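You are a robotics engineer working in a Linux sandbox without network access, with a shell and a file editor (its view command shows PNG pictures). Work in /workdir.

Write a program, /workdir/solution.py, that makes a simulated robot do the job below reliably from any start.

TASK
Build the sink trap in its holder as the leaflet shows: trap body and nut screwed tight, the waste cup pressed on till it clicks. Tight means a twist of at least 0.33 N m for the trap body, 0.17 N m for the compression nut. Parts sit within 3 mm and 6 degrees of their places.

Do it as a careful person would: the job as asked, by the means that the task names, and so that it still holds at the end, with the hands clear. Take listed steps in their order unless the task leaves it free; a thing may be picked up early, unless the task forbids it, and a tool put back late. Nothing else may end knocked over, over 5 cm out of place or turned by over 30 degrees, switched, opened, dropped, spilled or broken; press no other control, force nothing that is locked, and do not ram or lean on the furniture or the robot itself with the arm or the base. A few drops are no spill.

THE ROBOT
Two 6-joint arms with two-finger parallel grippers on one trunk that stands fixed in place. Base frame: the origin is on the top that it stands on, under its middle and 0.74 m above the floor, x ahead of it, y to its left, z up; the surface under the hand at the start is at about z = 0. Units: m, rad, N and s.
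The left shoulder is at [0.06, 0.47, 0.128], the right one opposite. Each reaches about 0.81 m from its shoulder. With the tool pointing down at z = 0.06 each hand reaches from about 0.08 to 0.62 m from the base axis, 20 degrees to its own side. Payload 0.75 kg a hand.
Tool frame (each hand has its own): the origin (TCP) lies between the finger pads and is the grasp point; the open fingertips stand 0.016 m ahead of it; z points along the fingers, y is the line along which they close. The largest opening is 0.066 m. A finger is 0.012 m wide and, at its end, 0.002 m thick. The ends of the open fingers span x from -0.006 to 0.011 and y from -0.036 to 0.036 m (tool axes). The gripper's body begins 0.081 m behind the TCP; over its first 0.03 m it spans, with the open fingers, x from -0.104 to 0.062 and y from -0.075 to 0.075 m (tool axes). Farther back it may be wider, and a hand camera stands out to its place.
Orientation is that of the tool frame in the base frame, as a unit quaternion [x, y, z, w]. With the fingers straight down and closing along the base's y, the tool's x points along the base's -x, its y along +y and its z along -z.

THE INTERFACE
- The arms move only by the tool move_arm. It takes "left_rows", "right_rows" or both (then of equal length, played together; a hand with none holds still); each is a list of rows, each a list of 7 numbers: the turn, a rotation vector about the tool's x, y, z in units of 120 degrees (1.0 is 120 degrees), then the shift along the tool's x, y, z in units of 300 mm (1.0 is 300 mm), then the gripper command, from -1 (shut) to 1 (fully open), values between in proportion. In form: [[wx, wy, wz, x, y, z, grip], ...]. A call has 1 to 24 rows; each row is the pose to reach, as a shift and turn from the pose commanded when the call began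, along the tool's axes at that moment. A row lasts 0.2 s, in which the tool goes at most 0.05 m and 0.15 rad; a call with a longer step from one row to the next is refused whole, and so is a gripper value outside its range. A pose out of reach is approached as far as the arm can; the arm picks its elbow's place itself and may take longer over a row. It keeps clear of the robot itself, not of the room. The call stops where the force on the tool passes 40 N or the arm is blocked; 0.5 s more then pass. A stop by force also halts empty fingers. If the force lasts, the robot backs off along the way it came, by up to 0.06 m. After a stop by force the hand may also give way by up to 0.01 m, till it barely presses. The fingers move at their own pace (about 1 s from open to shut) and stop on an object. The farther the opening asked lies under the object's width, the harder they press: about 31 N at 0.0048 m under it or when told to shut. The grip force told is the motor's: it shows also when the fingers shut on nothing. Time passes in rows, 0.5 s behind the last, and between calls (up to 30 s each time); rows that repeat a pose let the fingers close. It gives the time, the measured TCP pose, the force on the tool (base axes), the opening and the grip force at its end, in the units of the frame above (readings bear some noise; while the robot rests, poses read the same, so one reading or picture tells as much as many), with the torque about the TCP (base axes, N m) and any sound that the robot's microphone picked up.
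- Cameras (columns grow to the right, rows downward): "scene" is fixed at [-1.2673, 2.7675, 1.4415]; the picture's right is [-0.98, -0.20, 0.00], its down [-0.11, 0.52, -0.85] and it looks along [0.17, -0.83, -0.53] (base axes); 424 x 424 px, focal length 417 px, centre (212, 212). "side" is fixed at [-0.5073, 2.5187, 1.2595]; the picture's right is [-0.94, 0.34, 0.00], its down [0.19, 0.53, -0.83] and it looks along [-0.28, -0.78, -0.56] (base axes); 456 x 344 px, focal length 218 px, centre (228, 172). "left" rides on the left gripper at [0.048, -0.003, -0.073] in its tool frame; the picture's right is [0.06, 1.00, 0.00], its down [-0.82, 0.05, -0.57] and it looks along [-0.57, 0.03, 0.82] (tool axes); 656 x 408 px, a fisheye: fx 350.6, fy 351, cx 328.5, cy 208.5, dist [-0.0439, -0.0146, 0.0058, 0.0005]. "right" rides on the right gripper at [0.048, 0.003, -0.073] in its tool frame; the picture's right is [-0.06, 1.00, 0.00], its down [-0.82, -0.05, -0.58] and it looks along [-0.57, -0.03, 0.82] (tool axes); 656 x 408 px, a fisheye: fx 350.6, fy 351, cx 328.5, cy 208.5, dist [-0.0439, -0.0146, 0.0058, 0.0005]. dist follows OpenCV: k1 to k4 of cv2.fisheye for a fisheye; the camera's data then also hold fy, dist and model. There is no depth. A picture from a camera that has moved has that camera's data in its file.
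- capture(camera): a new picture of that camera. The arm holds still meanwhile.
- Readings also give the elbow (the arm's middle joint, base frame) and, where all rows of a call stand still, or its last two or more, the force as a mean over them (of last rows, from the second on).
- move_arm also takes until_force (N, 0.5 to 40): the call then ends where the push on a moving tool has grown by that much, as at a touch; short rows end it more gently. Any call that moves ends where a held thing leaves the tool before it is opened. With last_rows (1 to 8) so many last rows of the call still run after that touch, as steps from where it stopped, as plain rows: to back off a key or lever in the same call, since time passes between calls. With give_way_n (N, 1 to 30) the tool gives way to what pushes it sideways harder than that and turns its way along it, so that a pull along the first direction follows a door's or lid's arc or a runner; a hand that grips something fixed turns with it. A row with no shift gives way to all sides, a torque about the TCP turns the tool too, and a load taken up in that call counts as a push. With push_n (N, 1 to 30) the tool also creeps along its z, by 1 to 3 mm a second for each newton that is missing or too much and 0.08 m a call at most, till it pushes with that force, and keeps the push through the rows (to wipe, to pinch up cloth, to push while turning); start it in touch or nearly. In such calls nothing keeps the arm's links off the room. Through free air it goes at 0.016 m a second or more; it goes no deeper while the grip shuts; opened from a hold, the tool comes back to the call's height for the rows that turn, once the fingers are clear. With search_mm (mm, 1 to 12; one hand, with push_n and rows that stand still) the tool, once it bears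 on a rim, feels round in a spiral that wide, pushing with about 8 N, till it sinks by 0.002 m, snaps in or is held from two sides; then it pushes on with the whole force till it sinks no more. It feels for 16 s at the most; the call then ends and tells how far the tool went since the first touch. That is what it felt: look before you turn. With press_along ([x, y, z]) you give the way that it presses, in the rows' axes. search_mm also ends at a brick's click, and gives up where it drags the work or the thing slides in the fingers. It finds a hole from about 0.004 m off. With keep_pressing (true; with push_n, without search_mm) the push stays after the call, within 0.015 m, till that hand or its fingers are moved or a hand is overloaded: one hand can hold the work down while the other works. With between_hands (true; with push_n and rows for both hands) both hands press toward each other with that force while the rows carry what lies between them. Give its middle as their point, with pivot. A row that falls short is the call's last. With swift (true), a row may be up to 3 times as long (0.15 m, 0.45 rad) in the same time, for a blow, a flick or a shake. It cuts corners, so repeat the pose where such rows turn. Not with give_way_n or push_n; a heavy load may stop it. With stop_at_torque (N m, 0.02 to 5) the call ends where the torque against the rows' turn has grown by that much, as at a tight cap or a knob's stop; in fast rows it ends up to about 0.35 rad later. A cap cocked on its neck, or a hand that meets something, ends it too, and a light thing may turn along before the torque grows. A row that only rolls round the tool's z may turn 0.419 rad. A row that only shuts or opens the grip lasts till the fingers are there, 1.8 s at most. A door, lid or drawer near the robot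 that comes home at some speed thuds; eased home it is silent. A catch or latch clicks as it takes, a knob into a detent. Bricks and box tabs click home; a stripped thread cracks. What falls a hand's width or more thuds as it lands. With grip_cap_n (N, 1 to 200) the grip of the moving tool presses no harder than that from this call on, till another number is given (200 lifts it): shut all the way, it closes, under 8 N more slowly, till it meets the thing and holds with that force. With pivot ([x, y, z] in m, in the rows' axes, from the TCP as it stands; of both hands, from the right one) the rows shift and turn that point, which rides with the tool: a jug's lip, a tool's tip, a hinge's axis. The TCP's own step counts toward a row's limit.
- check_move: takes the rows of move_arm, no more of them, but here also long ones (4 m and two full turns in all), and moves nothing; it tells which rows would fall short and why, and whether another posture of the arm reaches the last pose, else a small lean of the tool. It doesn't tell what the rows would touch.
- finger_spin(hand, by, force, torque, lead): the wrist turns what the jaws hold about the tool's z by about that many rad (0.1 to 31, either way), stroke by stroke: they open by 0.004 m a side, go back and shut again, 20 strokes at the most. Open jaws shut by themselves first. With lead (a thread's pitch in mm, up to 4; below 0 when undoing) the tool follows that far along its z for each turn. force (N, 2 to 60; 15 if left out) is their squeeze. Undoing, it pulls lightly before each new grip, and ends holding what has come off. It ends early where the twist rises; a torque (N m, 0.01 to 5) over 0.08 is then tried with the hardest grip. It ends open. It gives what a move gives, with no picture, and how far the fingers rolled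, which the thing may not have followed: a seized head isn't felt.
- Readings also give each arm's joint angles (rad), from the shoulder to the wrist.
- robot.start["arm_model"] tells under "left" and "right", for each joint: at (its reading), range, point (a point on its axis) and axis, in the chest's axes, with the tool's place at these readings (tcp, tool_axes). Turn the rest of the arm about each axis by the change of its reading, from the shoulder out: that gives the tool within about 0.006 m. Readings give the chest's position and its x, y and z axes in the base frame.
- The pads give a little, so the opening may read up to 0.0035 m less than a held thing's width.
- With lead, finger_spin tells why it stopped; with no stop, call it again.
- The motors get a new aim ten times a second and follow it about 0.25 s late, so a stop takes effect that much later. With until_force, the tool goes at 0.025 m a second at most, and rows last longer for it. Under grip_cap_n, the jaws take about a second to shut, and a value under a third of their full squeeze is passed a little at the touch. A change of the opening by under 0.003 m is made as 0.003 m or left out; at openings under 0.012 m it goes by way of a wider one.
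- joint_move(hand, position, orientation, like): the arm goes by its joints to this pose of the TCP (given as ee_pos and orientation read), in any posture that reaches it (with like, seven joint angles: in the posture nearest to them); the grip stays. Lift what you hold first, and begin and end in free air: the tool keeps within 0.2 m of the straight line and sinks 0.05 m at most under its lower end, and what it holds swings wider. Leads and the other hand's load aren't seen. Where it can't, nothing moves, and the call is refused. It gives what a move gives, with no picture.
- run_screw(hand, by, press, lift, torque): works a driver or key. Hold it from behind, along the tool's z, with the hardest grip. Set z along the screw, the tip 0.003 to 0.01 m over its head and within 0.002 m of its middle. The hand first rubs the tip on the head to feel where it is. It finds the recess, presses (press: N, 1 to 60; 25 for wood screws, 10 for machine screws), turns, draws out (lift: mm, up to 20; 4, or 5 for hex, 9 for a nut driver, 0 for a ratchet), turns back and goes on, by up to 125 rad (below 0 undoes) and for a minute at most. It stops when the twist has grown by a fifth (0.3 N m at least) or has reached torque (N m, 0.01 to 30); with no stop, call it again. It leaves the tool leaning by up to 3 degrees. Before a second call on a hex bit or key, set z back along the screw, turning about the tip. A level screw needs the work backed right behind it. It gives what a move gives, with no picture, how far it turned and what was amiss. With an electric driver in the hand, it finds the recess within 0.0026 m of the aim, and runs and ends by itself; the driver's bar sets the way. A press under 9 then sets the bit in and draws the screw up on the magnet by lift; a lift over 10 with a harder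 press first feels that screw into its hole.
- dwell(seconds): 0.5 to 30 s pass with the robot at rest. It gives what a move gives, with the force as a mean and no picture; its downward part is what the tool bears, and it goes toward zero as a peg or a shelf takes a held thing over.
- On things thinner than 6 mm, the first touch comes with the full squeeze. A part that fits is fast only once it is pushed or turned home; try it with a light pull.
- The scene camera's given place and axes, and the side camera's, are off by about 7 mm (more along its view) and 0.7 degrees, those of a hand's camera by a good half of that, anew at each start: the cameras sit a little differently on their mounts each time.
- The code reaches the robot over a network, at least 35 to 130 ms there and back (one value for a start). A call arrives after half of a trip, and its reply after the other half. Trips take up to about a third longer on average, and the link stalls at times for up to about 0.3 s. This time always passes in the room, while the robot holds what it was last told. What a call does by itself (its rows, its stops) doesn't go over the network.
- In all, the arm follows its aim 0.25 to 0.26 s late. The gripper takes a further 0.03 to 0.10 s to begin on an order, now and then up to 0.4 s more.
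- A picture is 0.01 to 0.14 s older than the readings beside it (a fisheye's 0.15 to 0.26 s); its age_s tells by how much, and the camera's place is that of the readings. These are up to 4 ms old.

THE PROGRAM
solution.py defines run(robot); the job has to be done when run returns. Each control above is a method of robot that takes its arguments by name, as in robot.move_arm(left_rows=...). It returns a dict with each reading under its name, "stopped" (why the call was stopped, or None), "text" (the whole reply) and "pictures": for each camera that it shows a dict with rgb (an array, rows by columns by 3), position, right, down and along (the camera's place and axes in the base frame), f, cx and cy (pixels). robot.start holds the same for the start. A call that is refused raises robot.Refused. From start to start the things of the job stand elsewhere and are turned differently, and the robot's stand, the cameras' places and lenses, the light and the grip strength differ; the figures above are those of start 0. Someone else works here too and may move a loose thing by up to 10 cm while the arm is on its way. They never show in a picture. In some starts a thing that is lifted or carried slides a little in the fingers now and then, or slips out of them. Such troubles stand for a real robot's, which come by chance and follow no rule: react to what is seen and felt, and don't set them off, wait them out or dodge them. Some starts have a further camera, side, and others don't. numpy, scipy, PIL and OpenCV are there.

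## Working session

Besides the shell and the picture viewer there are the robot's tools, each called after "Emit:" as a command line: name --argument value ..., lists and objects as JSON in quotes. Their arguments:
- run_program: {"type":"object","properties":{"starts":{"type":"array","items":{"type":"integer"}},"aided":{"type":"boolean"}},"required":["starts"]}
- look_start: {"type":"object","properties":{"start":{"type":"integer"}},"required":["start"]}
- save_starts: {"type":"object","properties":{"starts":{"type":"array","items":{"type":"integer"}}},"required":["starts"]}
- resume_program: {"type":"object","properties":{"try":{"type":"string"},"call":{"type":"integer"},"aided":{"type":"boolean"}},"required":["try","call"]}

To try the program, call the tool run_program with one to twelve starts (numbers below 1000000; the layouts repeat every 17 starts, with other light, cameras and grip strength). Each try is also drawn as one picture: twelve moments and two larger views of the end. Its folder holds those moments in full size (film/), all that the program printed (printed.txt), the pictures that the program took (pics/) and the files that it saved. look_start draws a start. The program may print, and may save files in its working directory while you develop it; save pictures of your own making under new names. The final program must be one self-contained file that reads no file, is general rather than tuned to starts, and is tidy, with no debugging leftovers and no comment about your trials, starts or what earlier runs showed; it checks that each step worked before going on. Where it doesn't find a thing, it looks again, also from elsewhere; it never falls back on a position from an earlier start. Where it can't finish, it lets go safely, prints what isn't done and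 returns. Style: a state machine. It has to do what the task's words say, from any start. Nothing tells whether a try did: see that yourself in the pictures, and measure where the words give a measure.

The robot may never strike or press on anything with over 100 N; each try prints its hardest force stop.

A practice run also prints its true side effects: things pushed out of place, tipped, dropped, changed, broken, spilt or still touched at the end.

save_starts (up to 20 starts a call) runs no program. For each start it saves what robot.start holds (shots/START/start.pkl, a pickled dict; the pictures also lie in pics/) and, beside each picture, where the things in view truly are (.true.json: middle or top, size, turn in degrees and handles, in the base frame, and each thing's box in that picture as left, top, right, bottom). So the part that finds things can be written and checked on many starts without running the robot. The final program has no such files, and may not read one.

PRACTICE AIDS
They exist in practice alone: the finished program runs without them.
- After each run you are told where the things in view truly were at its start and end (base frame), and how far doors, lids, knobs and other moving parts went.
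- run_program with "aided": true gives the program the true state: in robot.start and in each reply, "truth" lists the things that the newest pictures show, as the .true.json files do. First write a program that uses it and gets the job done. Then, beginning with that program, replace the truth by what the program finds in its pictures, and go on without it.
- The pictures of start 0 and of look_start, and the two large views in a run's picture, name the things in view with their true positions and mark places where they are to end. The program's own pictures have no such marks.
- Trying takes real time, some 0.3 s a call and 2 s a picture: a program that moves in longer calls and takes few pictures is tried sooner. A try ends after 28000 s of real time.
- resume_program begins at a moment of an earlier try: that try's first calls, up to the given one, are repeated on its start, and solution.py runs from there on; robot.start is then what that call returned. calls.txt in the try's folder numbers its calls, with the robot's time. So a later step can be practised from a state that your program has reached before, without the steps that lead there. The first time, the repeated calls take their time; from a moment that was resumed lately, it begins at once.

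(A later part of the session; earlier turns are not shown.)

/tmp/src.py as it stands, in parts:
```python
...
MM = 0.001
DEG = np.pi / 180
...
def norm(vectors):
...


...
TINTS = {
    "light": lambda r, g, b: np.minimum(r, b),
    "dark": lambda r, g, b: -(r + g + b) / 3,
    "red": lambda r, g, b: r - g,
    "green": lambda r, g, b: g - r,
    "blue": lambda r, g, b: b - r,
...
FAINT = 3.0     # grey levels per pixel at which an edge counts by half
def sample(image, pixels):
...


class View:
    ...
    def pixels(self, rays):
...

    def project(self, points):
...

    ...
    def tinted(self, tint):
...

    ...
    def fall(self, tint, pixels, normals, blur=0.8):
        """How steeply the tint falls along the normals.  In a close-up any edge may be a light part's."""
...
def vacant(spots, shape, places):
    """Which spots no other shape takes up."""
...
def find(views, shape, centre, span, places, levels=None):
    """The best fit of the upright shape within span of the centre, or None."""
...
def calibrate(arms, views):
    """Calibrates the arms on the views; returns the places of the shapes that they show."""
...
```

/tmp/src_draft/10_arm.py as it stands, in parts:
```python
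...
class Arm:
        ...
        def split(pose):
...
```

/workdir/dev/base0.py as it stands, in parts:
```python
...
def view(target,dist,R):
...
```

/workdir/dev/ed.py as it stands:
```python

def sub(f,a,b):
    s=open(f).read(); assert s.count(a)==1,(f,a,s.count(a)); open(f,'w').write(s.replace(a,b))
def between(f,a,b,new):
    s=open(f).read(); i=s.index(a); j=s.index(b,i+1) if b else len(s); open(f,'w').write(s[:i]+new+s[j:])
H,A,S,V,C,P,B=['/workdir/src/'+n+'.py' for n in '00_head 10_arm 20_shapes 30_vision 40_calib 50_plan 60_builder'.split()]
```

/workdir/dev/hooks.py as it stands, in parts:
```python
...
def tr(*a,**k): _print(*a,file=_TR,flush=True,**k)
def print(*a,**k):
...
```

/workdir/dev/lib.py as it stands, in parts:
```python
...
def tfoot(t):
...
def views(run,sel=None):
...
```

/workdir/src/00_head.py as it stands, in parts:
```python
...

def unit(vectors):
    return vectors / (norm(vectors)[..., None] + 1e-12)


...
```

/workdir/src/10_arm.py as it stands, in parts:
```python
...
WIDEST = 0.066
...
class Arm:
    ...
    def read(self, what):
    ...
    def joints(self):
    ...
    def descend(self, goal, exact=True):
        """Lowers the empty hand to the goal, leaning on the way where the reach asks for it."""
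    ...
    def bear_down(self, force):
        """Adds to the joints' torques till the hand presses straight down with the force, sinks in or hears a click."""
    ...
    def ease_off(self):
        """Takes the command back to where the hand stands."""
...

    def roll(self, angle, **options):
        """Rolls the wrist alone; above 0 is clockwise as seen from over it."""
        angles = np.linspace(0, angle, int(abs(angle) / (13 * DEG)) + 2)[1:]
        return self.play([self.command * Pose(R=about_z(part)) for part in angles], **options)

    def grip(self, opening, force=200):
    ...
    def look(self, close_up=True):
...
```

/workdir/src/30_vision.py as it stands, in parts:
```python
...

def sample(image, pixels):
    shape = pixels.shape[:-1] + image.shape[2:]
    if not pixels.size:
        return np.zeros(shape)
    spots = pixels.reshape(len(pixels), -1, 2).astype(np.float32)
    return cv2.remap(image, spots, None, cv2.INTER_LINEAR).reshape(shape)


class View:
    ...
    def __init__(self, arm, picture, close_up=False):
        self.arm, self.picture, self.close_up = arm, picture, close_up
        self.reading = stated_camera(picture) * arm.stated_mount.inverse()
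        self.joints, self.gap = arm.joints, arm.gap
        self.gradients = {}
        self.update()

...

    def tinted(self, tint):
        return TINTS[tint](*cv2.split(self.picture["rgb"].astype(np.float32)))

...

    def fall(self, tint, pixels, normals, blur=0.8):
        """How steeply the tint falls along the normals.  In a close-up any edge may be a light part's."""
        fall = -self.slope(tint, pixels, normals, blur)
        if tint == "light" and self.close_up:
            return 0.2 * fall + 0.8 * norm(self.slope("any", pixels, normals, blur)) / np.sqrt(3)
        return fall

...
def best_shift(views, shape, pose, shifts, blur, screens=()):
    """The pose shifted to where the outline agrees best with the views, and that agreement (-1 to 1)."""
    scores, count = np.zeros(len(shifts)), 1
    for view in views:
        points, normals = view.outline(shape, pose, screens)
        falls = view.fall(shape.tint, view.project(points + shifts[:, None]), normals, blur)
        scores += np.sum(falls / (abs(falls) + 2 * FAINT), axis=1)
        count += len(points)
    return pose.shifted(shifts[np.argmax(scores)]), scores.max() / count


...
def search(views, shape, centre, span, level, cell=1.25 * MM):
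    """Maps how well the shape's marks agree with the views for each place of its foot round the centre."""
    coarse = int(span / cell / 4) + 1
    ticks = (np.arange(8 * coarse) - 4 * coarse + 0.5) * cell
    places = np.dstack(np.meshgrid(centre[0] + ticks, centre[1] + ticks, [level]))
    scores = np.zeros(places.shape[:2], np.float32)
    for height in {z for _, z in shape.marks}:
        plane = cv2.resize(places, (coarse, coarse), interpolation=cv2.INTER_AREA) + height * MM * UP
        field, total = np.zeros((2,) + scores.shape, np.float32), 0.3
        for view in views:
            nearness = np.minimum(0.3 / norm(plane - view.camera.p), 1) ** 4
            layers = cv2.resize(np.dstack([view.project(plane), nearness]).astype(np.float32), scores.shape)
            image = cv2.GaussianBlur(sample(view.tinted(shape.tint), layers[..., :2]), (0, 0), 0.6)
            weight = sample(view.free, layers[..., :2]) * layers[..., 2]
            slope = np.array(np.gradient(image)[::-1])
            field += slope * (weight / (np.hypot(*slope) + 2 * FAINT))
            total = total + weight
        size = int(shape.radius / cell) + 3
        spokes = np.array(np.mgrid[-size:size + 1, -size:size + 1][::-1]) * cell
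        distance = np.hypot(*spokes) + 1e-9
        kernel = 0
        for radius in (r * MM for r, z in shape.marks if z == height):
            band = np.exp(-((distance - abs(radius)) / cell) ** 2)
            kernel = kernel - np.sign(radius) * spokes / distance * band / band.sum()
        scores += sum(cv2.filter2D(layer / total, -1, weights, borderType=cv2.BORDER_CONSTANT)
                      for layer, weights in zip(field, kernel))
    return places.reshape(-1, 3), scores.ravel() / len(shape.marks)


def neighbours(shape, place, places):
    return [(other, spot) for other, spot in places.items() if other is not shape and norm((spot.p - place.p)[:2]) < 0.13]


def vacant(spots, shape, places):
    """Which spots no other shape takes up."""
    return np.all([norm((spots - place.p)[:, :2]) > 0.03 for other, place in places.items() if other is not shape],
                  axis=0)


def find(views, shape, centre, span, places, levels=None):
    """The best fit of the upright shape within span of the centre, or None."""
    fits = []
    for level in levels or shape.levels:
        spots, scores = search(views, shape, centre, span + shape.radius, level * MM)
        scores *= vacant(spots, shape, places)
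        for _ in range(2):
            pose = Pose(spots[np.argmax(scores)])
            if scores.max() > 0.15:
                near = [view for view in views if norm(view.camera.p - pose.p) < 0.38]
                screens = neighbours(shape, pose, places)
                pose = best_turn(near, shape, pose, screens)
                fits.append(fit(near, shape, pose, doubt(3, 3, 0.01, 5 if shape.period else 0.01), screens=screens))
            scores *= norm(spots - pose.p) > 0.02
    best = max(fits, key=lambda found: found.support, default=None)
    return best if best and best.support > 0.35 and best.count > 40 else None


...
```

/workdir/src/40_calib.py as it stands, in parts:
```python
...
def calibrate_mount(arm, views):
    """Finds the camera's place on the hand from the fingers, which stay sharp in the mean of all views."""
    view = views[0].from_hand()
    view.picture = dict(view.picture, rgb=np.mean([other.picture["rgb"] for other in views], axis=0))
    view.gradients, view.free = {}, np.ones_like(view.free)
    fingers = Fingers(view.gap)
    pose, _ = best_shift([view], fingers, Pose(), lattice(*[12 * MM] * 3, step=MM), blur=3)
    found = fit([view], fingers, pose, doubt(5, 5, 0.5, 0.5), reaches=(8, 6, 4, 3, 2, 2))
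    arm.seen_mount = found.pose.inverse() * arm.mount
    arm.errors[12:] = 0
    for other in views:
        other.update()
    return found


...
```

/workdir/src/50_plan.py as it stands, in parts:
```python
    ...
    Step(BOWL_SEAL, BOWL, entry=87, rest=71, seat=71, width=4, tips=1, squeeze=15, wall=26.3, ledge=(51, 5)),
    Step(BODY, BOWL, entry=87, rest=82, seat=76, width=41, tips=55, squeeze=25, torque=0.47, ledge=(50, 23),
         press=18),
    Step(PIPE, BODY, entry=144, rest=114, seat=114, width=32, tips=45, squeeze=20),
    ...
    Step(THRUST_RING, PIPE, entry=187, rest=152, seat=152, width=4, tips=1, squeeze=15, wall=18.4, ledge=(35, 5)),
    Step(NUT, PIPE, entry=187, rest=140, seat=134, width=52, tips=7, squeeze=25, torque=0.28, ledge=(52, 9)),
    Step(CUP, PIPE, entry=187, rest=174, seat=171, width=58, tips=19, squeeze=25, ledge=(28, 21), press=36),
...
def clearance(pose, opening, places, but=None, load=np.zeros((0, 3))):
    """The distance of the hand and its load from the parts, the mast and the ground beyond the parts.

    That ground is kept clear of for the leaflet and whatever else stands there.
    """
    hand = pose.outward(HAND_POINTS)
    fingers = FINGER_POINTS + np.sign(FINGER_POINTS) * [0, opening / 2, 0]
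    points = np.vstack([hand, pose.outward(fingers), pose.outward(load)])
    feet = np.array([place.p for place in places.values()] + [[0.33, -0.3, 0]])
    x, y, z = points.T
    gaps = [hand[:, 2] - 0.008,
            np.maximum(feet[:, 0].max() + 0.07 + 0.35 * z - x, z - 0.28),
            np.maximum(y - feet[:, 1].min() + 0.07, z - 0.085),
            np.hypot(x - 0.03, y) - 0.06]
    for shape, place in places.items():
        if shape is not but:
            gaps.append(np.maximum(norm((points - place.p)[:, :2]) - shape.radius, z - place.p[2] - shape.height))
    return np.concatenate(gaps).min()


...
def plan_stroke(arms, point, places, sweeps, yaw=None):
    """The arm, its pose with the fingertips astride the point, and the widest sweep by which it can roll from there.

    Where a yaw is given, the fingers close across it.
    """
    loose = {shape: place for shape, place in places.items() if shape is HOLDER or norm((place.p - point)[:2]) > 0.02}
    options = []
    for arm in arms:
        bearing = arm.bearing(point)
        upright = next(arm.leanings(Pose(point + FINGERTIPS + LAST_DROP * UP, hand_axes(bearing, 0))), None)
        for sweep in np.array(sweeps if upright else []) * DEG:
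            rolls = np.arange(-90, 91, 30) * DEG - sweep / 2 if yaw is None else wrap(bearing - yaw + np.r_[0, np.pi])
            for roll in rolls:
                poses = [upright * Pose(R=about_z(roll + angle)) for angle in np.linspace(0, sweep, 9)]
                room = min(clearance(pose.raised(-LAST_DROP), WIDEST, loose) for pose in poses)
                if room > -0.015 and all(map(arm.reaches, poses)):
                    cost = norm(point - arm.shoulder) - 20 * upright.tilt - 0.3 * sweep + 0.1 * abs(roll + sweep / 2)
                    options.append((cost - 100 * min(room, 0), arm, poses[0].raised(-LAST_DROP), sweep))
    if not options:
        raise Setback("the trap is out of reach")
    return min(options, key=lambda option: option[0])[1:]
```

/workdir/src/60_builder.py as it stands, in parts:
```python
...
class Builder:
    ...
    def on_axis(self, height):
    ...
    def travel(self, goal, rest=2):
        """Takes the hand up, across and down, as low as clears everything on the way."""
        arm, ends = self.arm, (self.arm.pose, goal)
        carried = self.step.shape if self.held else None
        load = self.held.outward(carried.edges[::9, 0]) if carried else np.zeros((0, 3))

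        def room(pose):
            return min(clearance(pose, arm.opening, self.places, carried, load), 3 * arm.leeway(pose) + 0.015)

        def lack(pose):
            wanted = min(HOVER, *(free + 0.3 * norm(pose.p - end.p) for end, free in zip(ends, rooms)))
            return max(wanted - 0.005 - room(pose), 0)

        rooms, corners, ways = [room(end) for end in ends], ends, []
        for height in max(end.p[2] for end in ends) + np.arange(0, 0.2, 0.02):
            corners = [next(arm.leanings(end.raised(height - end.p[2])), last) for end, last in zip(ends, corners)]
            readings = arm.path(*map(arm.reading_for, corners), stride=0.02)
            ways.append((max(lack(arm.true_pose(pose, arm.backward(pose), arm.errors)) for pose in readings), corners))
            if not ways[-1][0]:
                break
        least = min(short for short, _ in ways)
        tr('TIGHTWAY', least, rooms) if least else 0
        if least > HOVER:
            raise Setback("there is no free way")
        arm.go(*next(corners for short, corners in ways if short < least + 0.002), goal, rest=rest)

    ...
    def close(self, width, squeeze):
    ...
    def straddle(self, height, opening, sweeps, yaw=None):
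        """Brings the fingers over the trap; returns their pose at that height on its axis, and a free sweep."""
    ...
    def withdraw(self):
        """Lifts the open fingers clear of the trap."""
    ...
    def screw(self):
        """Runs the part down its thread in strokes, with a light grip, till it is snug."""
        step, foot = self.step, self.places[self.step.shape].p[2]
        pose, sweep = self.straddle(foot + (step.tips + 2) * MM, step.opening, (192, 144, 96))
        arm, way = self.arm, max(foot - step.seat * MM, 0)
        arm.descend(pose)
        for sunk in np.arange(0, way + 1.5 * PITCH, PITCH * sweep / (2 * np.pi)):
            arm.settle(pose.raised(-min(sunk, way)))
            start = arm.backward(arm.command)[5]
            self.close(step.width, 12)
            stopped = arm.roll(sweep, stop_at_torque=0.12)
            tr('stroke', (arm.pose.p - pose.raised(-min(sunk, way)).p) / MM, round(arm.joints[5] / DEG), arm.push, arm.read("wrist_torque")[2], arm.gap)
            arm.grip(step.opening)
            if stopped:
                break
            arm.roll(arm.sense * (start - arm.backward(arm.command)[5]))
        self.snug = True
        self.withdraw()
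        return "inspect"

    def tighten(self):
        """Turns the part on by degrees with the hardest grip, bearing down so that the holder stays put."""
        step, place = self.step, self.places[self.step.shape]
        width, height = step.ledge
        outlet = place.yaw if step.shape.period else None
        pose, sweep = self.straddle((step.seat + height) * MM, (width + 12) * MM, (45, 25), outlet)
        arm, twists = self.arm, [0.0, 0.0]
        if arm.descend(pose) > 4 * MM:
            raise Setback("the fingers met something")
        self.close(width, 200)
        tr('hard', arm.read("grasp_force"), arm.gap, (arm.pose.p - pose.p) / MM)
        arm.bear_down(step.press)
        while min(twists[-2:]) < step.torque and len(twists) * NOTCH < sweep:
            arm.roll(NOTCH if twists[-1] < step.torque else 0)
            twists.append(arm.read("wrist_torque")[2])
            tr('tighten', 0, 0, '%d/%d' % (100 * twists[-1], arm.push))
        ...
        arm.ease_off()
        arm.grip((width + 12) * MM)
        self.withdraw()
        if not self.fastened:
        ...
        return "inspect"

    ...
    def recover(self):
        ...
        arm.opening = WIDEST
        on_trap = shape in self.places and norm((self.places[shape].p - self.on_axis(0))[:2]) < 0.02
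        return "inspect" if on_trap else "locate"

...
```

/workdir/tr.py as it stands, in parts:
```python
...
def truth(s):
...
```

Emit:
resume_program --try "023_start11" --call 809 --aided true

```text
start 11: the program ran to its end; ended at 1054 s after 185 calls; force stops 0; side effects: none; picture: runs/025_start11/film.png
truly, at the start (base frame, m): trap holder middle [0.194, -0.049, 0.02], turned -80.0 degrees; trap bowl middle [0.339, 0.263, 0.035], turned -92.0 degrees; sediment catcher middle [0.335, 0.143, 0.034], turned -92.0 degrees; bowl seal middle [0.25, 0.146, 0.015], turned -92.0 degrees; inlet pipe middle [0.334, -0.234, 0.041], turned -89.0 degrees; pipe seal middle [0.249, -0.235, 0.016], turned -89.0 degrees; thrust ring middle [0.169, -0.237, 0.015], turned -89.0 degrees; strainer basket middle [0.258, -0.345, 0.02], turned -89.0 degrees; trap body middle [0.184, 0.265, 0.038], turned 23.0 degrees; compression nut middle [0.173, -0.378, 0.018], turned -41.0 degrees; waste cup middle [0.336, -0.344, 0.024], turned -89.0 degrees; sink trap leaflet middle [0.55, -0.108, 0.133], turned -95.0 degrees; grey parts tray middle [0.262, 0.206, 0.008], turned -92.0 degrees; black parts tray middle [0.255, -0.3, 0.008], turned -89.0 degrees; yellow t-shirt middle [0.348, -0.625, 0.036], its own corners (two of the hem, then the upper outer ends) [[0.313, -0.57, 0.006], [0.327, -0.609, 0.006], [0.299, -0.704, 0.009], [0.441, -0.588, 0.005]], the middle of its top edge [0.394, -0.705, 0.013], 25% lying open; washing basket middle [0.36, -0.618, 0.038], turned -180.0 degrees
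truly, at the end (base frame, m): trap holder middle [0.194, -0.049, 0.02], turned -80.0 degrees; trap bowl middle [0.194, -0.049, 0.056], turned -78.0 degrees; bowl seal middle [0.194, -0.05, 0.074], turned -150.0 degrees; inlet pipe middle [0.194, -0.049, 0.15], turned -105.0 degrees; strainer basket middle [0.258, -0.346, 0.02], turned -89.0 degrees; trap body middle [0.201, -0.057, 0.11], turned -50.0 degrees; compression nut middle [0.194, -0.049, 0.147], turned 154.0 degrees; waste cup middle [0.336, -0.344, 0.024], turned -89.0 degrees; grey parts tray middle [0.262, 0.206, 0.008], turned -92.0 degrees; black parts tray middle [0.255, -0.301, 0.008], turned -89.0 degrees; sink trap leaflet middle [0.55, -0.108, 0.133], turned -95.0 degrees
END  994
```

```bash
cd /workdir && grep -v "^      s" runs/025*/trace.txt | sed 's/, /,/g' | cut -c1-260
```

```text
straddle right 0 45 -18
-0.3 [-3,-4,-8,-5,-8,-10,-7,-14,-5,-9,-6,-6,-16,-11,-17,-17,-16,-21,-13,-15,-14,-12,-14,-27,-23,-27,-35,-30,-33,-30,-27,-31,-25,-28,-26,-25] -27.1 14.0
   view 875 [('t pipe',[0.194,-0.049],[0.114,0.187],0,-97.0),('on nut',[0.194,-0.05],[0.133,0.161],0,176.0)]
0.3 [-25,-18,-24,-12,-11,-7,-5,0,2,4,7,7,9,7,5,6,6,9,16,7,4,9,15,19,12,16,18,14,14,14,15,17,20,15,27,21,25,27,28,30,27,27,28,28,27,30,32,31,33,33] -16.2 12.2
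   view 926 [('t pipe',[0.194,-0.049],[0.114,0.187],0,-103.0),('on nut',[0.194,-0.05],[0.133,0.161],0,165.0)]
1.5 [33,33,33,35,37,33,45,41,55,65,64,68,72,74] 2.0 10.6
   view 941 [('t pipe',[0.194,-0.049],[0.114,0.187],0,-110.0),('on nut',[0.194,-0.049],[0.133,0.161],0,149.0)]
-0.3 [71,67,68,64,57,60,57,44,45,32,38,24,26,16,19,11,9,1,4,-5,-2,-6,-4,-4,-5,-10,-7,-7,-9,-9,-12,-12,-6,-10,-12,-16] -2.7 14.2
   view 978 [('t pipe',[0.194,-0.05],[0.114,0.187],0,-106.0),('on nut',[0.194,-0.05],[0.133,0.161],0,153.0)]
```

```bash
cd /workdir && cat > dev/e5.py <<'E'

def experiment(B,rb):
    step=B.step; place=B.places[step.shape]; width,height=58,6
    pose,sweep=B.straddle((step.seat+height)*MM,.066,(45,25),place.yaw if step.shape.period else None)
    arm=B.arm; tr(arm.descend(pose)); arm.look(); B.close(width,200); arm.bear_down(15)
    for d,n in ((1.2,7),(-.4,34),(.4,24),(1.2,16),(-.4,45)):
        T=[]
        for i in range(n):
            arm.roll(d*DEG); T.append(int(100*arm.read('wrist_torque')[2]))
        tr(d,T,round(arm.joints[5]/DEG,1),arm.push,arm.gap,(arm.pose.p-pose.p)/MM); arm.look()
    arm.ease_off(); arm.grip(.066); B.withdraw()
E
./mk.py from=023_start11:3tighten exp=dev/e5.py
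```

```text
resume /workdir/runs/023_start11/ck/372_3tighten.pkl
```

Emit:
resume_program --try "023_start11" --call 372 --aided true

```text
start 11: the program ran to its end; ended at 607 s after 182 calls; force stops 0; side effects: none; picture: runs/026_start11/film.png
truly, at the start (base frame, m): trap holder middle [0.194, -0.049, 0.02], turned -80.0 degrees; trap bowl middle [0.339, 0.263, 0.035], turned -92.0 degrees; sediment catcher middle [0.335, 0.143, 0.034], turned -92.0 degrees; bowl seal middle [0.25, 0.146, 0.015], turned -92.0 degrees; inlet pipe middle [0.334, -0.234, 0.041], turned -89.0 degrees; pipe seal middle [0.249, -0.235, 0.016], turned -89.0 degrees; thrust ring middle [0.169, -0.237, 0.015], turned -89.0 degrees; strainer basket middle [0.258, -0.345, 0.02], turned -89.0 degrees; trap body middle [0.184, 0.265, 0.038], turned 23.0 degrees; compression nut middle [0.173, -0.378, 0.018], turned -41.0 degrees; waste cup middle [0.336, -0.344, 0.024], turned -89.0 degrees; sink trap leaflet middle [0.55, -0.108, 0.133], turned -95.0 degrees; grey parts tray middle [0.262, 0.206, 0.008], turned -92.0 degrees; black parts tray middle [0.255, -0.3, 0.008], turned -89.0 degrees; yellow t-shirt middle [0.348, -0.625, 0.036], its own corners (two of the hem, then the upper outer ends) [[0.313, -0.57, 0.006], [0.327, -0.609, 0.006], [0.299, -0.704, 0.009], [0.441, -0.588, 0.005]], the middle of its top edge [0.394, -0.705, 0.013], 25% lying open; washing basket middle [0.36, -0.618, 0.038], turned -180.0 degrees
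truly, at the end (base frame, m): trap holder middle [0.194, -0.049, 0.02], turned -80.0 degrees; trap bowl middle [0.194, -0.049, 0.056], turned -77.0 degrees; bowl seal middle [0.194, -0.049, 0.074], turned -144.0 degrees; inlet pipe middle [0.334, -0.234, 0.041], turned -89.0 degrees; pipe seal middle [0.249, -0.235, 0.016], turned -89.0 degrees; thrust ring middle [0.169, -0.237, 0.015], turned -89.0 degrees; strainer basket middle [0.258, -0.345, 0.02], turned -89.0 degrees; trap body middle [0.202, -0.055, 0.11], turned -41.0 degrees; compression nut middle [0.173, -0.378, 0.018], turned -41.0 degrees; waste cup middle [0.336, -0.344, 0.024], turned -89.0 degrees; black parts tray middle [0.255, -0.3, 0.008], turned -89.0 degrees; yellow t-shirt middle [0.348, -0.625, 0.036], its own corners (two of the hem, then the upper outer ends) [[0.313, -0.57, 0.006], [0.327, -0.609, 0.006], [0.299, -0.704, 0.009], [0.441, -0.588, 0.005]], the middle of its top edge [0.394, -0.705, 0.013], 25% lying open; washing basket middle [0.36, -0.618, 0.038], turned -180.0 degrees; grey parts tray middle [0.262, 0.206, 0.008], turned -92.0 degrees; sink trap leaflet middle [0.55, -0.108, 0.133], turned -95.0 degrees
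END  554
```

```bash
cd /workdir && grep -v "^      s" runs/026*/trace.txt | sed 's/, /,/g' | cut -c1-260; cd dev; python3 show.py 026 372-470 raw c=4
```

```text
straddle left 0 45 34
-0.0013090641480515003
   view 401 [('p bowl',[0.194,-0.049],[0.025,0.087],0,-79.0),('p body',[0.202,-0.055],[0.076,0.144],0,-42.0)]
1.2 [13,17,26,30,30,44,43] 28.4 12.4 0.057 [-0.46 -0.37 -1.52]
   view 416 [('p bowl',[0.194,-0.049],[0.025,0.087],0,-83.0),('p body',[0.201,-0.056],[0.076,0.144],0,-47.0)]
-0.4 [41,38,37,33,19,12,18,3,-4,0,-9,-10,-7,-12,-3,-9,-7,-12,-10,-19,-21,-22,-17,-22,-21,-25,-22,-25,-25,-37,-34,-45,-46,-44] 35.9 12.8 0.057 [-0.76 -0.57 -1.5 ]
   view 451 [('p bowl',[0.194,-0.049],[0.025,0.087],0,-76.0),('p body',[0.202,-0.055],[0.076,0.144],0,-40.0)]
0.4 [-45,-43,-37,-27,-24,-17,-6,-7,0,10,7,14,8,7,13,14,11,10,8,8,16,10,18,13] 30.8 11.4 0.057 [-0.76  0.03 -1.61]
   view 476 [('p bowl',[0.194,-0.049],[0.025,0.087],0,-81.0),('p body',[0.201,-0.055],[0.076,0.144],0,-45.0)]
1.2 [24,30,47,47,50,55,56,66,63,69,36,38,42,38,38,40] 12.8 9.4 0.0557 [-0.57  1.33 -3.7 ]
   view 493 [('p bowl',[0.194,-0.049],[0.025,0.087],0,-83.0),('p body',[0.2,-0.057],[0.076,0.144],0,-53.0)]
-0.4 [37,35,27,22,9,7,3,-5,-9,-9,-13,-10,-11,-12,-11,-12,-10,-13,-10,-9,-3,-8,-12,-8,-13,-24,-18,-27,-40,-50,-45,-51,-62,-63,-67,-68,-70,-62,-63,-62,-55,-55,-53,-52,-49] 25.2 13.0 0.0555 [-1.37  1.02 -3.8 ]
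   view 539 [('p bowl',[0.194,-0.049],[0.025,0.087],0,-76.0),('p body',[0.202,-0.055],[0.076,0.144],0,-41.0)]
```

View /tmp/a.png

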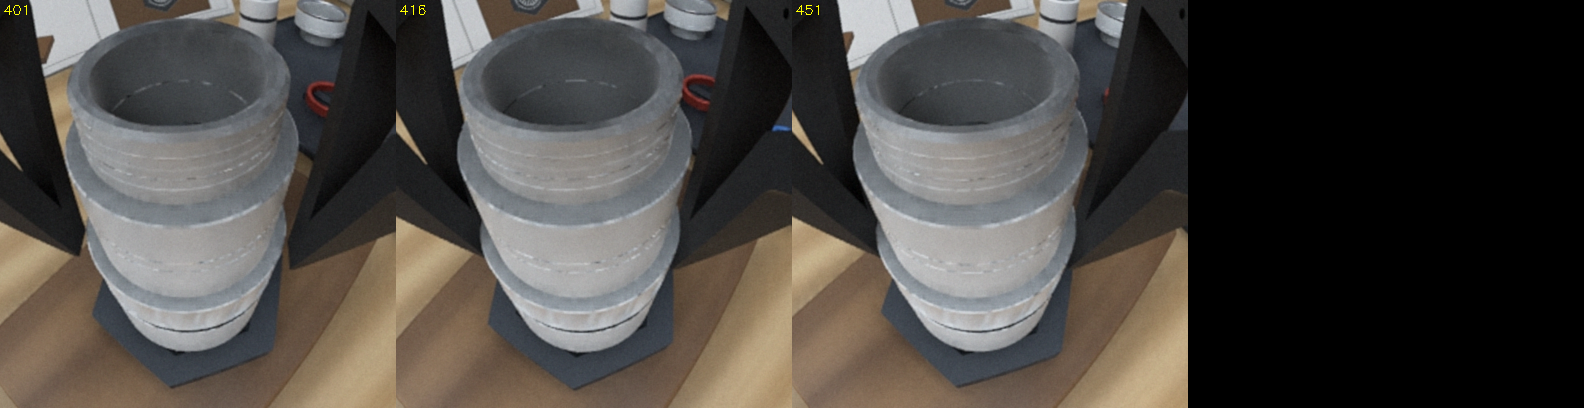

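```bash
cd /workdir/dev && python3 - <<'E'
from ed import *
sub(P,"torque=0.47, ledge=(50, 23),\n         press=18)","ledge=(58, 8), press=15,\n         torque=0.47)")
sub(P,"torque=0.28, ledge=(52, 9))","ledge=(52, 9), torque=0.28)")
sub(A,"def roll(self, angle, **options):","def roll(self, angle, pace=20 * DEG, **options):")
sub(A,"int(abs(angle) / (13 * DEG)) + 2","int(abs(angle) / pace - 0.01) + 2")
sub(B,"(192, 144, 96)","(144, 96)")
sub(B,"self.close(step.width, 12)","self.close(step.width, 10)")
sub(B,"arm.roll(sweep, stop_at","arm.roll(sweep, pace=6 * DEG, stop_at")
sub(B,"(step.seat + height) * MM, (width + 12) * MM, (45, 25), outlet)","(step.seat + height) * MM, WIDEST, (45, 30), outlet)")
sub(B,"arm.grip((width + 12) * MM)","arm.grip(WIDEST)")
sub(B,"tr('TIGHTWAY', least, rooms) if least else 0","tr('TIGHTWAY', np.r_[least, rooms] / MM) if least > .003 else 0")
E
cd ..; ./mk.py
```

```text
(no output)
```

Emit:
run_program --starts '[0,1,3,4,5,6,7,9,10,12,13,15]' --aided true

```text
start 0: the simulator could not run this start; take another

start 1: the simulator could not run this start; take another

start 3: the simulator could not run this start; take another

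start 4: the simulator could not run this start; take another

start 5: the simulator could not run this start; take another

start 6: the simulator could not run this start; take another

start 7: the simulator could not run this start; take another

start 9: the simulator could not run this start; take another

start 10: the program ran to its end; ended at 1146 s after 811 calls; force stops 0; side effects: none; picture: runs/027_start10/film.png
truly, at the start (base frame, m): trap holder middle [0.267, 0.024, 0.02], turned -26.0 degrees; trap bowl middle [0.339, 0.333, 0.035], turned -90.0 degrees; sediment catcher middle [0.339, 0.213, 0.034], turned -90.0 degrees; bowl seal middle [0.254, 0.213, 0.015], turned -90.0 degrees; inlet pipe middle [0.324, -0.198, 0.041], turned -91.0 degrees; pipe seal middle [0.239, -0.198, 0.016], turned -91.0 degrees; strainer basket middle [0.244, -0.308, 0.02], turned -91.0 degrees; trap body middle [0.176, 0.357, 0.038], turned 111.0 degrees; compression nut middle [0.167, -0.307, 0.018], turned -91.0 degrees; waste cup middle [0.322, -0.308, 0.024], turned -91.0 degrees; yellow t-shirt middle [0.348, -0.576, 0.036], its own corners (two of the hem, then the upper outer ends) [[0.312, -0.52, 0.006], [0.327, -0.559, 0.006], [0.298, -0.654, 0.009], [0.441, -0.538, 0.005]], the middle of its top edge [0.393, -0.655, 0.013], 25% lying open; washing basket middle [0.36, -0.568, 0.038], turned 180.0 degrees; grey parts tray middle [0.264, 0.273, 0.008], turned -90.0 degrees; sink trap leaflet middle [0.512, -0.032, 0.133], turned -89.0 degrees; black parts tray middle [0.243, -0.263, 0.008], turned -91.0 degrees
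truly, at the end (base frame, m): trap holder middle [0.267, 0.024, 0.02], turned -26.0 degrees; trap bowl middle [0.267, 0.024, 0.056], turned -87.0 degrees; bowl seal middle [0.267, 0.024, 0.073], turned -132.0 degrees; inlet pipe middle [0.267, 0.025, 0.15], turned -95.0 degrees; pipe seal middle [0.267, 0.025, 0.148], turned -33.0 degrees; thrust ring middle [0.281, 0.032, 0.172], turned -55.0 degrees; strainer basket middle [0.244, -0.308, 0.02], turned -91.0 degrees; trap body middle [0.265, 0.015, 0.11], turned -98.0 degrees; compression nut middle [0.167, -0.307, 0.018], turned -91.0 degrees; waste cup middle [0.322, -0.308, 0.024], turned -91.0 degrees; grey parts tray middle [0.264, 0.273, 0.008], turned -90.0 degrees; black parts tray middle [0.243, -0.263, 0.008], turned -91.0 degrees; yellow t-shirt middle [0.348, -0.576, 0.036], its own corners (two of the hem, then the upper outer ends) [[0.312, -0.52, 0.006], [0.327, -0.559, 0.006], [0.298, -0.654, 0.009], [0.441, -0.538, 0.005]], the middle of its top edge [0.393, -0.655, 0.013], 25% lying open; washing basket middle [0.36, -0.568, 0.038], turned 180.0 degrees; sink trap leaflet middle [0.512, -0.032, 0.133], turned -89.0 degrees
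END 6give_up 811

start 12: the simulator could not run this start; take another

start 13: the simulator could not run this start; take another

start 15: the simulator could not run this start; take another
```

```bash
cd /workdir; ls -d runs/027*; du -sh runs/027* runs; ls runs/027_start0 runs/027_start10; df -h /workdir /tmp | cat; free -g; ./c.sh 027_start10 '3|5|6' 'trap holder|CAR|ALI|REL|PIC|LOC' | cut -c1-2500
```

```text
runs/027_start0
runs/027_start1
runs/027_start10
runs/027_start12
runs/027_start13
runs/027_start15
runs/027_start3
runs/027_start4
runs/027_start5
runs/027_start6
runs/027_start7
runs/027_start9
25M	runs/027_start0
25M	runs/027_start1
144M	runs/027_start10
25M	runs/027_start12
31M	runs/027_start13
29M	runs/027_start15
24M	runs/027_start3
30M	runs/027_start4
25M	runs/027_start5
22M	runs/027_start6
24M	runs/027_start7
24M	runs/027_start9
1.3G	runs
runs/027_start0:
ck
moves.pkl
pics
printed.txt
solution.py
trace.txt
views.pkl

runs/027_start10:
calls.txt
ck
film
film.png
moves.pkl
pics
printed.txt
solution.py
trace.txt
views.pkl
Filesystem      Size  Used Avail Use% Mounted on
/dev/vda        252G  3.2G   78G   4% /
/dev/vda        252G  3.2G   78G   4% /
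               total        used        free      shared  buff/cache   available
Mem:               3           0           3           0           0           3
Swap:              0           0           0

##### 027_start10
[3] locate .49 614 [.8 .5 1.8 0 -0 -.2] 111 pick left lean 0 .53 251 [0 .2 0] h.46 h.46 target .61 46 [-.2 -.8 .1] .2 INS276 h.44 miss [-.3 .5 -0] INS297 inspect .51 540 [.2 -.7 6] .1 91 SCR301 straddle left 0 144 68 stroke [0 1 -.6] -76 .3 .08 .0403 stroke [-.8 .6 .5] -75 -.7 .1 .0406 stroke [-.5 .5 -.1] -76 .2 .06 .0399 stroke [-1.1 .3 .9] -75 .3 .06 .0392 stroke [-1 -.1 -1.8] -76 3.5 .08 .0403 stroke [-1.4 -.9 .3] -75 1.1 .1 .0406 #348 move_arm: stopped in row 10 (left hand): the torque grew by the amount asked stroke [.6 .7 -.1] 13 -.7 -.01 .0392 INS359 inspect .54 485 [-.4 .2 -.4] .4 -92 TIG363 straddle right 0 45 -23 hard 33.7 .057 [-.5 -.5 -3.1] 12/17 17/17 27/17 25/17 32/16 39/16 46/16 48/15 46/15 51/14 52/15 turned [-.6 -.8 -3.4 -7.2] .057 [-.9 -6.3 15.3] INS431 inspect .54 553 [-.4 .3 -.9] .4 -99
[5] locate .7 181 [.3 -.1 -1.2 0 -0 0] 0 pick right lean 10 .59 92 [-.3 .2 0] held .0035 .8 [-.6 -1 -1.7 -2.7 -2.1 -0] held .0032 .78 [-.8 -0 -0 -.8 -4 -.2] target .49 43 [-.3 .1 .1] -.0 INS539 h.76 miss [1.1 .4 .8] INS551 inspect .06 98 [4.2 -2.8 4.5] 1.0 57 PRE555 straddle left 0 0 -4 press -.1 [-.4 1.7 -.8] [4 -9.4 14.6] INS597 inspect .62 112 [1.3 -.8 .6] 5.6 57
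[6] TIGHTWAY [5.4 20.5 31] locate .61 182 [.5 -.2 -1.1 0 -0 -0] 0 pick right lean 10 .61 92 [-.2 .1 0] h.7 h.68 target .35 46 [.1 -1.3 -.8] .0 INS630 h.66 miss [1.8 .7 -1.1] INS645 inspect .23 90 [4.3 -1.1 -.5] 4.8 58 PRE649 straddle left 0 0 -4 press .4 [-0 .6 -1.7] [3.5 -8.3 16.6] INS685 inspect .19 85 [5.3 -.2 -0] .2 58 PRE689 straddle left 0 0 -4 press 33.5 [.6 .5 33.5] [4.8 -11.4 13] INS712 inspect .2 89 [4.1 -1.2 .3] 3.9 58 SEA716 search [.3 0 0] None TIGHTWAY [32.4 30.9 49] thrust ring, search: there is no free way REC722 SEA724 search [.3 .1 0] None search [.2 .1 0] None search [.4 .1 0] None search [.2 -.1 0] None search [.4 -.1 0] None TIGHTWAY [249.2 27.6 50.7] thrust ring, search: there is no free way REC748 SEA750 search [.3 .1 0] None search [.2 .1 0] None search [.4 .1 0] None search [.2 -.1 0] None search [.4 -.1 0] None TIGHTWAY [23.9 14.3 59.8] thrust ring, search: there is no free way REC774 SEA776 search [.3 .1 0] None TIGHTWAY [31.2 32.6 49] thrust ring, search: there is no free way REC782 SEA784 search [.3 .1 0] None search [.2 .1 0] None search [.4 .1 0] None search [.2 -.1 0] None search [.4 -.1 0] None TIGHTWAY [246 25.9 50.7] thrust ring, search: there is no free way GIV808 Not done: thrust ring, compression nut, waste cup, strainer basket
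```

```bash
cd /workdir && for d in runs/027*; do echo $d $(stat -c %y $d/solution.py | cut -c12-19) $(stat -c %y $d/trace.txt | cut -c12-19) $(grep "==" $d/trace.txt | tail -1) "|" $(tail -1 $d/trace.txt | cut -c1-60) "|" $(cat $d/printed.txt | head -c 200); done; ls -la runs/027_start0 runs/027_start10 | cut -c24-; du -sh runs/027_start10/*
```

```text
runs/027_start0 07:08:11 08:01:21 == 0locate call 46 t 72.5 | == 0locate call 46 t 72.5 |
runs/027_start1 07:08:12 08:01:21 == 0locate call 46 t 72.6 | == 0locate call 46 t 72.6 |
runs/027_start10 07:06:50 08:15:03 == 6give_up call 808 t 1140.3 | Not done: thrust ring, compression nut, waste cup, strainer | END 6give_up 811
runs/027_start12 07:08:04 08:01:17 == 0locate call 46 t 73.8 | == 0locate call 46 t 73.8 |
runs/027_start13 07:06:52 08:00:25 == 0align call 77 t 143.1 | target 0.62 62 [-0.14 -0.1 -0.01] -0.4 |
runs/027_start15 07:06:50 08:00:26 == 0locate call 55 t 112.3 | == 0locate call 55 t 112.3 |
runs/027_start3 07:08:14 08:01:22 == 0locate call 44 t 72.0 | == 0locate call 44 t 72.0 |
runs/027_start4 07:06:47 07:33:06 == 0insert call 79 t 136.7 | s 89 [-0.6 -0. 12. ] [ 0.2 0.2 -0.1] [ 1.8 -3.5 1.9 |
runs/027_start5 07:07:32 08:01:12 == 0locate call 46 t 74.4 | == 0locate call 46 t 74.4 |
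runs/027_start6 07:07:33 08:00:44 == 0locate call 42 t 70.3 | == 0locate call 42 t 70.3 |
runs/027_start7 07:07:31 08:01:09 == 0locate call 46 t 71.2 | == 0locate call 46 t 71.2 |
runs/027_start9 07:07:27 08:00:36 == 0locate call 44 t 70.4 | == 0locate call 44 t 70.4 |


nt     4096 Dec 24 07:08 .
nt     4096 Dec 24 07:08 ..
nt     4096 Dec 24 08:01 .link
nt     4096 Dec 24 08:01 ck
nt    16836 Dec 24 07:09 moves.pkl
nt     4096 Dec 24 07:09 pics
nt        0 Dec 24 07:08 printed.txt
nt    71455 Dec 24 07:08 solution.py
nt      485 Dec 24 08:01 trace.txt
nt 16366780 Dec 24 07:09 views.pkl



nt      4096 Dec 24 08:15 .
nt      4096 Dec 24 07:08 ..
nt     16829 Jan  1  1970 calls.txt
nt      4096 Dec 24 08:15 ck
nt      4096 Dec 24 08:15 film
nt   1211735 Jan  1  1970 film.png
nt    479940 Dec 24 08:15 moves.pkl
nt     12288 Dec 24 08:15 pics
nt        17 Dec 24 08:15 printed.txt
nt     71455 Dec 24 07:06 solution.py
nt     46595 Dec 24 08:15 trace.txt
nt 102619431 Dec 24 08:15 views.pkl
20K	runs/027_start10/calls.txt
1.2M	runs/027_start10/ck
2.6M	runs/027_start10/film
1.2M	runs/027_start10/film.png
476K	runs/027_start10/moves.pkl
41M	runs/027_start10/pics
4.0K	runs/027_start10/printed.txt
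72K	runs/027_start10/solution.py
52K	runs/027_start10/trace.txt
98M	runs/027_start10/views.pkl
```

```bash
cd /workdir/dev && cat > t4.py <<'E'
# calibration cost and accuracy on a logged survey
from lib import *
import resource,lib
mem=lambda:resource.getrusage(0).ru_maxrss//1024
lib.tr=lambda *a,**k:None
for run in sys.argv[1:]:
    m0=mem(); V=views(run,lambda d:d['tag']=='0survey'); A={a.name:a for a in V[0].B.arms}
    for v in V: v.arm=A[v.arm.name]
    m1=mem(); t=time.process_time(); P=calibrate(list(A.values()),V); T=truth(int(run.split('start')[1])%17)
    d=np.array([p.p-tfoot(T[s.name]).p for s,p in P.items() if s.name in T])/MM
    print(run,'MB',m0,m1,mem(),'cpu %.1f'%(time.process_time()-t),len(P),d.mean(0).round(1),abs(d-d.mean(0)).max(0).round(1),V[0].picture['rgb'].dtype)
E
python3 t4.py 027_start13; OMP_NUM_THREADS=1 python3 t4.py 027_start13; env | grep -i thread
```

```text
027_start13 MB 100 122 505 cpu 25.9 11 [ 4.5 -6.1 -0.1] [5.3 2.1 0.8] uint8
027_start13 MB 100 123 505 cpu 24.7 11 [ 4.5 -6.1 -0.1] [5.3 2.1 0.8] uint8
```

```bash
cd /workdir/dev && python3 - <<'E'
from ed import *
between(V,"    def tinted(","    def fall(",'''    def tinted(self, tint, window=...):
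        return TINTS[tint](*cv2.split(self.picture["rgb"][window].astype(np.float32)))

    def slope(self, tint, pixels, normals, blur):
        """The tint's rise along the normals, in a blurred cut of the picture round the pixels."""
        size, spots, rim = self.free.shape[::-1], pixels.reshape(-1, 2), 3 * blur + 3
        low = np.clip(spots.min(axis=0, initial=max(size)) - rim, 0, np.subtract(size, 1)).astype(int)
        high = np.clip(spots.max(axis=0, initial=0) + rim, low + 1, size).astype(int)
        cut = cv2.GaussianBlur(self.tinted(tint, np.s_[low[1]:high[1], low[0]:high[0]]), (0, 0), blur)
        ahead, behind = (sample(cut, pixels - low + way * normals, cv2.BORDER_REPLICATE) for way in (1, -1))
        return (ahead - behind) * (max(blur, 1) / 2)

''')
sub(V,"def sample(image, pixels):","def sample(image, pixels, border=cv2.BORDER_CONSTANT):")
sub(V,"None, cv2.INTER_LINEAR).reshape","None, cv2.INTER_LINEAR, borderMode=border).reshape")
sub(V,"        self.gradients = {}\n","")
sub(C,"view.gradients, view.free = {}, np.ones_like(view.free)","view.free = np.ones_like(view.free)")
sub(V,"places = np.dstack(np.meshgrid(centre[0] + ticks, centre[1] + ticks, [level]))","places = np.dstack(np.meshgrid(*map(np.float32, (centre[0] + ticks, centre[1] + ticks, [level]))))")
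between(V,"def vacant(","def find(",'''def vacant(spots, shape, places):
    """Which spots no other shape takes up."""
    return np.all([apart(spots, place.p) > 0.03 for other, place in places.items() if other is not shape], axis=0)


''')
sub(V,"scores *= norm(spots - pose.p) > 0.02","scores *= apart(spots, pose.p) > 0.02")
sub(H,'''def unit(''','''def apart(points, other):
    """The distance as seen from above."""
    return np.hypot(points[..., 0] - float(other[0]), points[..., 1] - float(other[1]))


def unit(''')
sub(V,"norm((spot.p - place.p)[:2]) < 0.13","apart(spot.p, place.p) < 0.13")
sub(P,"norm((points - place.p)[:, :2])","apart(points, place.p)")
sub(P,"norm((place.p - point)[:2])","apart(place.p, point)")
sub(B,"norm((self.places[shape].p - self.on_axis(0))[:2])","apart(self.places[shape].p, self.on_axis(0))")
E
python3 t4.py 027_start13; python3 -m cProfile -s cumtime t4.py 027_start13 | grep -E "src:" | head -24 | cut -c1-90; rm -rf ../runs/027_start{0,1,3,5,6,7,9,12}/pics
```

```text
027_start13 MB 100 122 312 cpu 25.2 11 [ 4.5 -6.1 -0.1] [5.3 2.1 0.8] uint8
        1    0.005    0.005   25.819   25.819 src:865(calibrate)
       11    0.008    0.001   12.479    1.134 src:744(find)
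     2934    0.129    0.000    9.186    0.003 src:616(outline)
        3    0.001    0.000    7.909    2.636 src:829(adjust)
       16    0.000    0.000    7.341    0.459 src:683(best_turn)
      211    0.000    0.000    7.337    0.035 src:686(<lambda>)
      211    0.013    0.000    7.337    0.035 src:674(contrast)
     5851    2.146    0.000    7.219    0.001 src:454(hides)
     1195    0.036    0.000    6.837    0.006 src:849(residuals)
     1198    0.133    0.000    6.729    0.006 src:844(misses)
     2920    0.739    0.000    6.483    0.002 src:458(outline)
      165    0.782    0.005    6.177    0.037 src:706(search)
    21757    0.029    0.000    5.702    0.000 src:565(camera_for)
    21757    0.077    0.000    5.193    0.000 src:224(true_pose)
     7783    2.846    0.000    4.770    0.001 src:430(holds)
        1    0.011    0.011    3.469    3.469 src:797(rough_sightings)
      130    0.056    0.000    3.139    0.024 src:653(fit)
      795    0.020    0.000    2.560    0.003 src:730(<genexpr>)
    43514    0.572    0.000    2.464    0.000 src:202(forward)
   331455    0.180    0.000    2.244    0.000 src:31(turn)
    22233    0.074    0.000    1.885    0.000 src:97(twist_from)
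    39622    0.837    0.000    1.850    0.000 src:583(pixels)
    10192    0.033    0.000    1.843    0.000 src:548(sample)
    56201    1.827    0.000    1.827    0.000 src:84(inward)
```

```bash
cd /workdir/dev && python3 - <<'E'
from ed import *
sub(V,'''        falls = view.fall(shape.tint, view.project(points + shifts[:, None]), normals, blur)
        scores += np.sum(falls / (abs(falls) + 2 * FAINT), axis=1)
''','''        for batch in np.array_split(np.arange(len(shifts)), len(shifts) // 500 + 1):
            falls = view.fall(shape.tint, view.project(points + shifts[batch, None]), normals, blur)
            scores[batch] += np.sum(falls / (abs(falls) + 2 * FAINT), axis=1)
''')
sub(C,"np.mean([other.picture[\"rgb\"] for other in views], axis=0)","sum(other.picture[\"rgb\"] / len(views) for other in views)")
E
python3 t4.py 027_start13; python3 show.py 027_start10 625-716 c=5 k=1
```

```text
027_start13 MB 100 122 222 cpu 22.4 11 [ 4.5 -6.1 -0.1] [5.3 2.1 0.8] uint8
```

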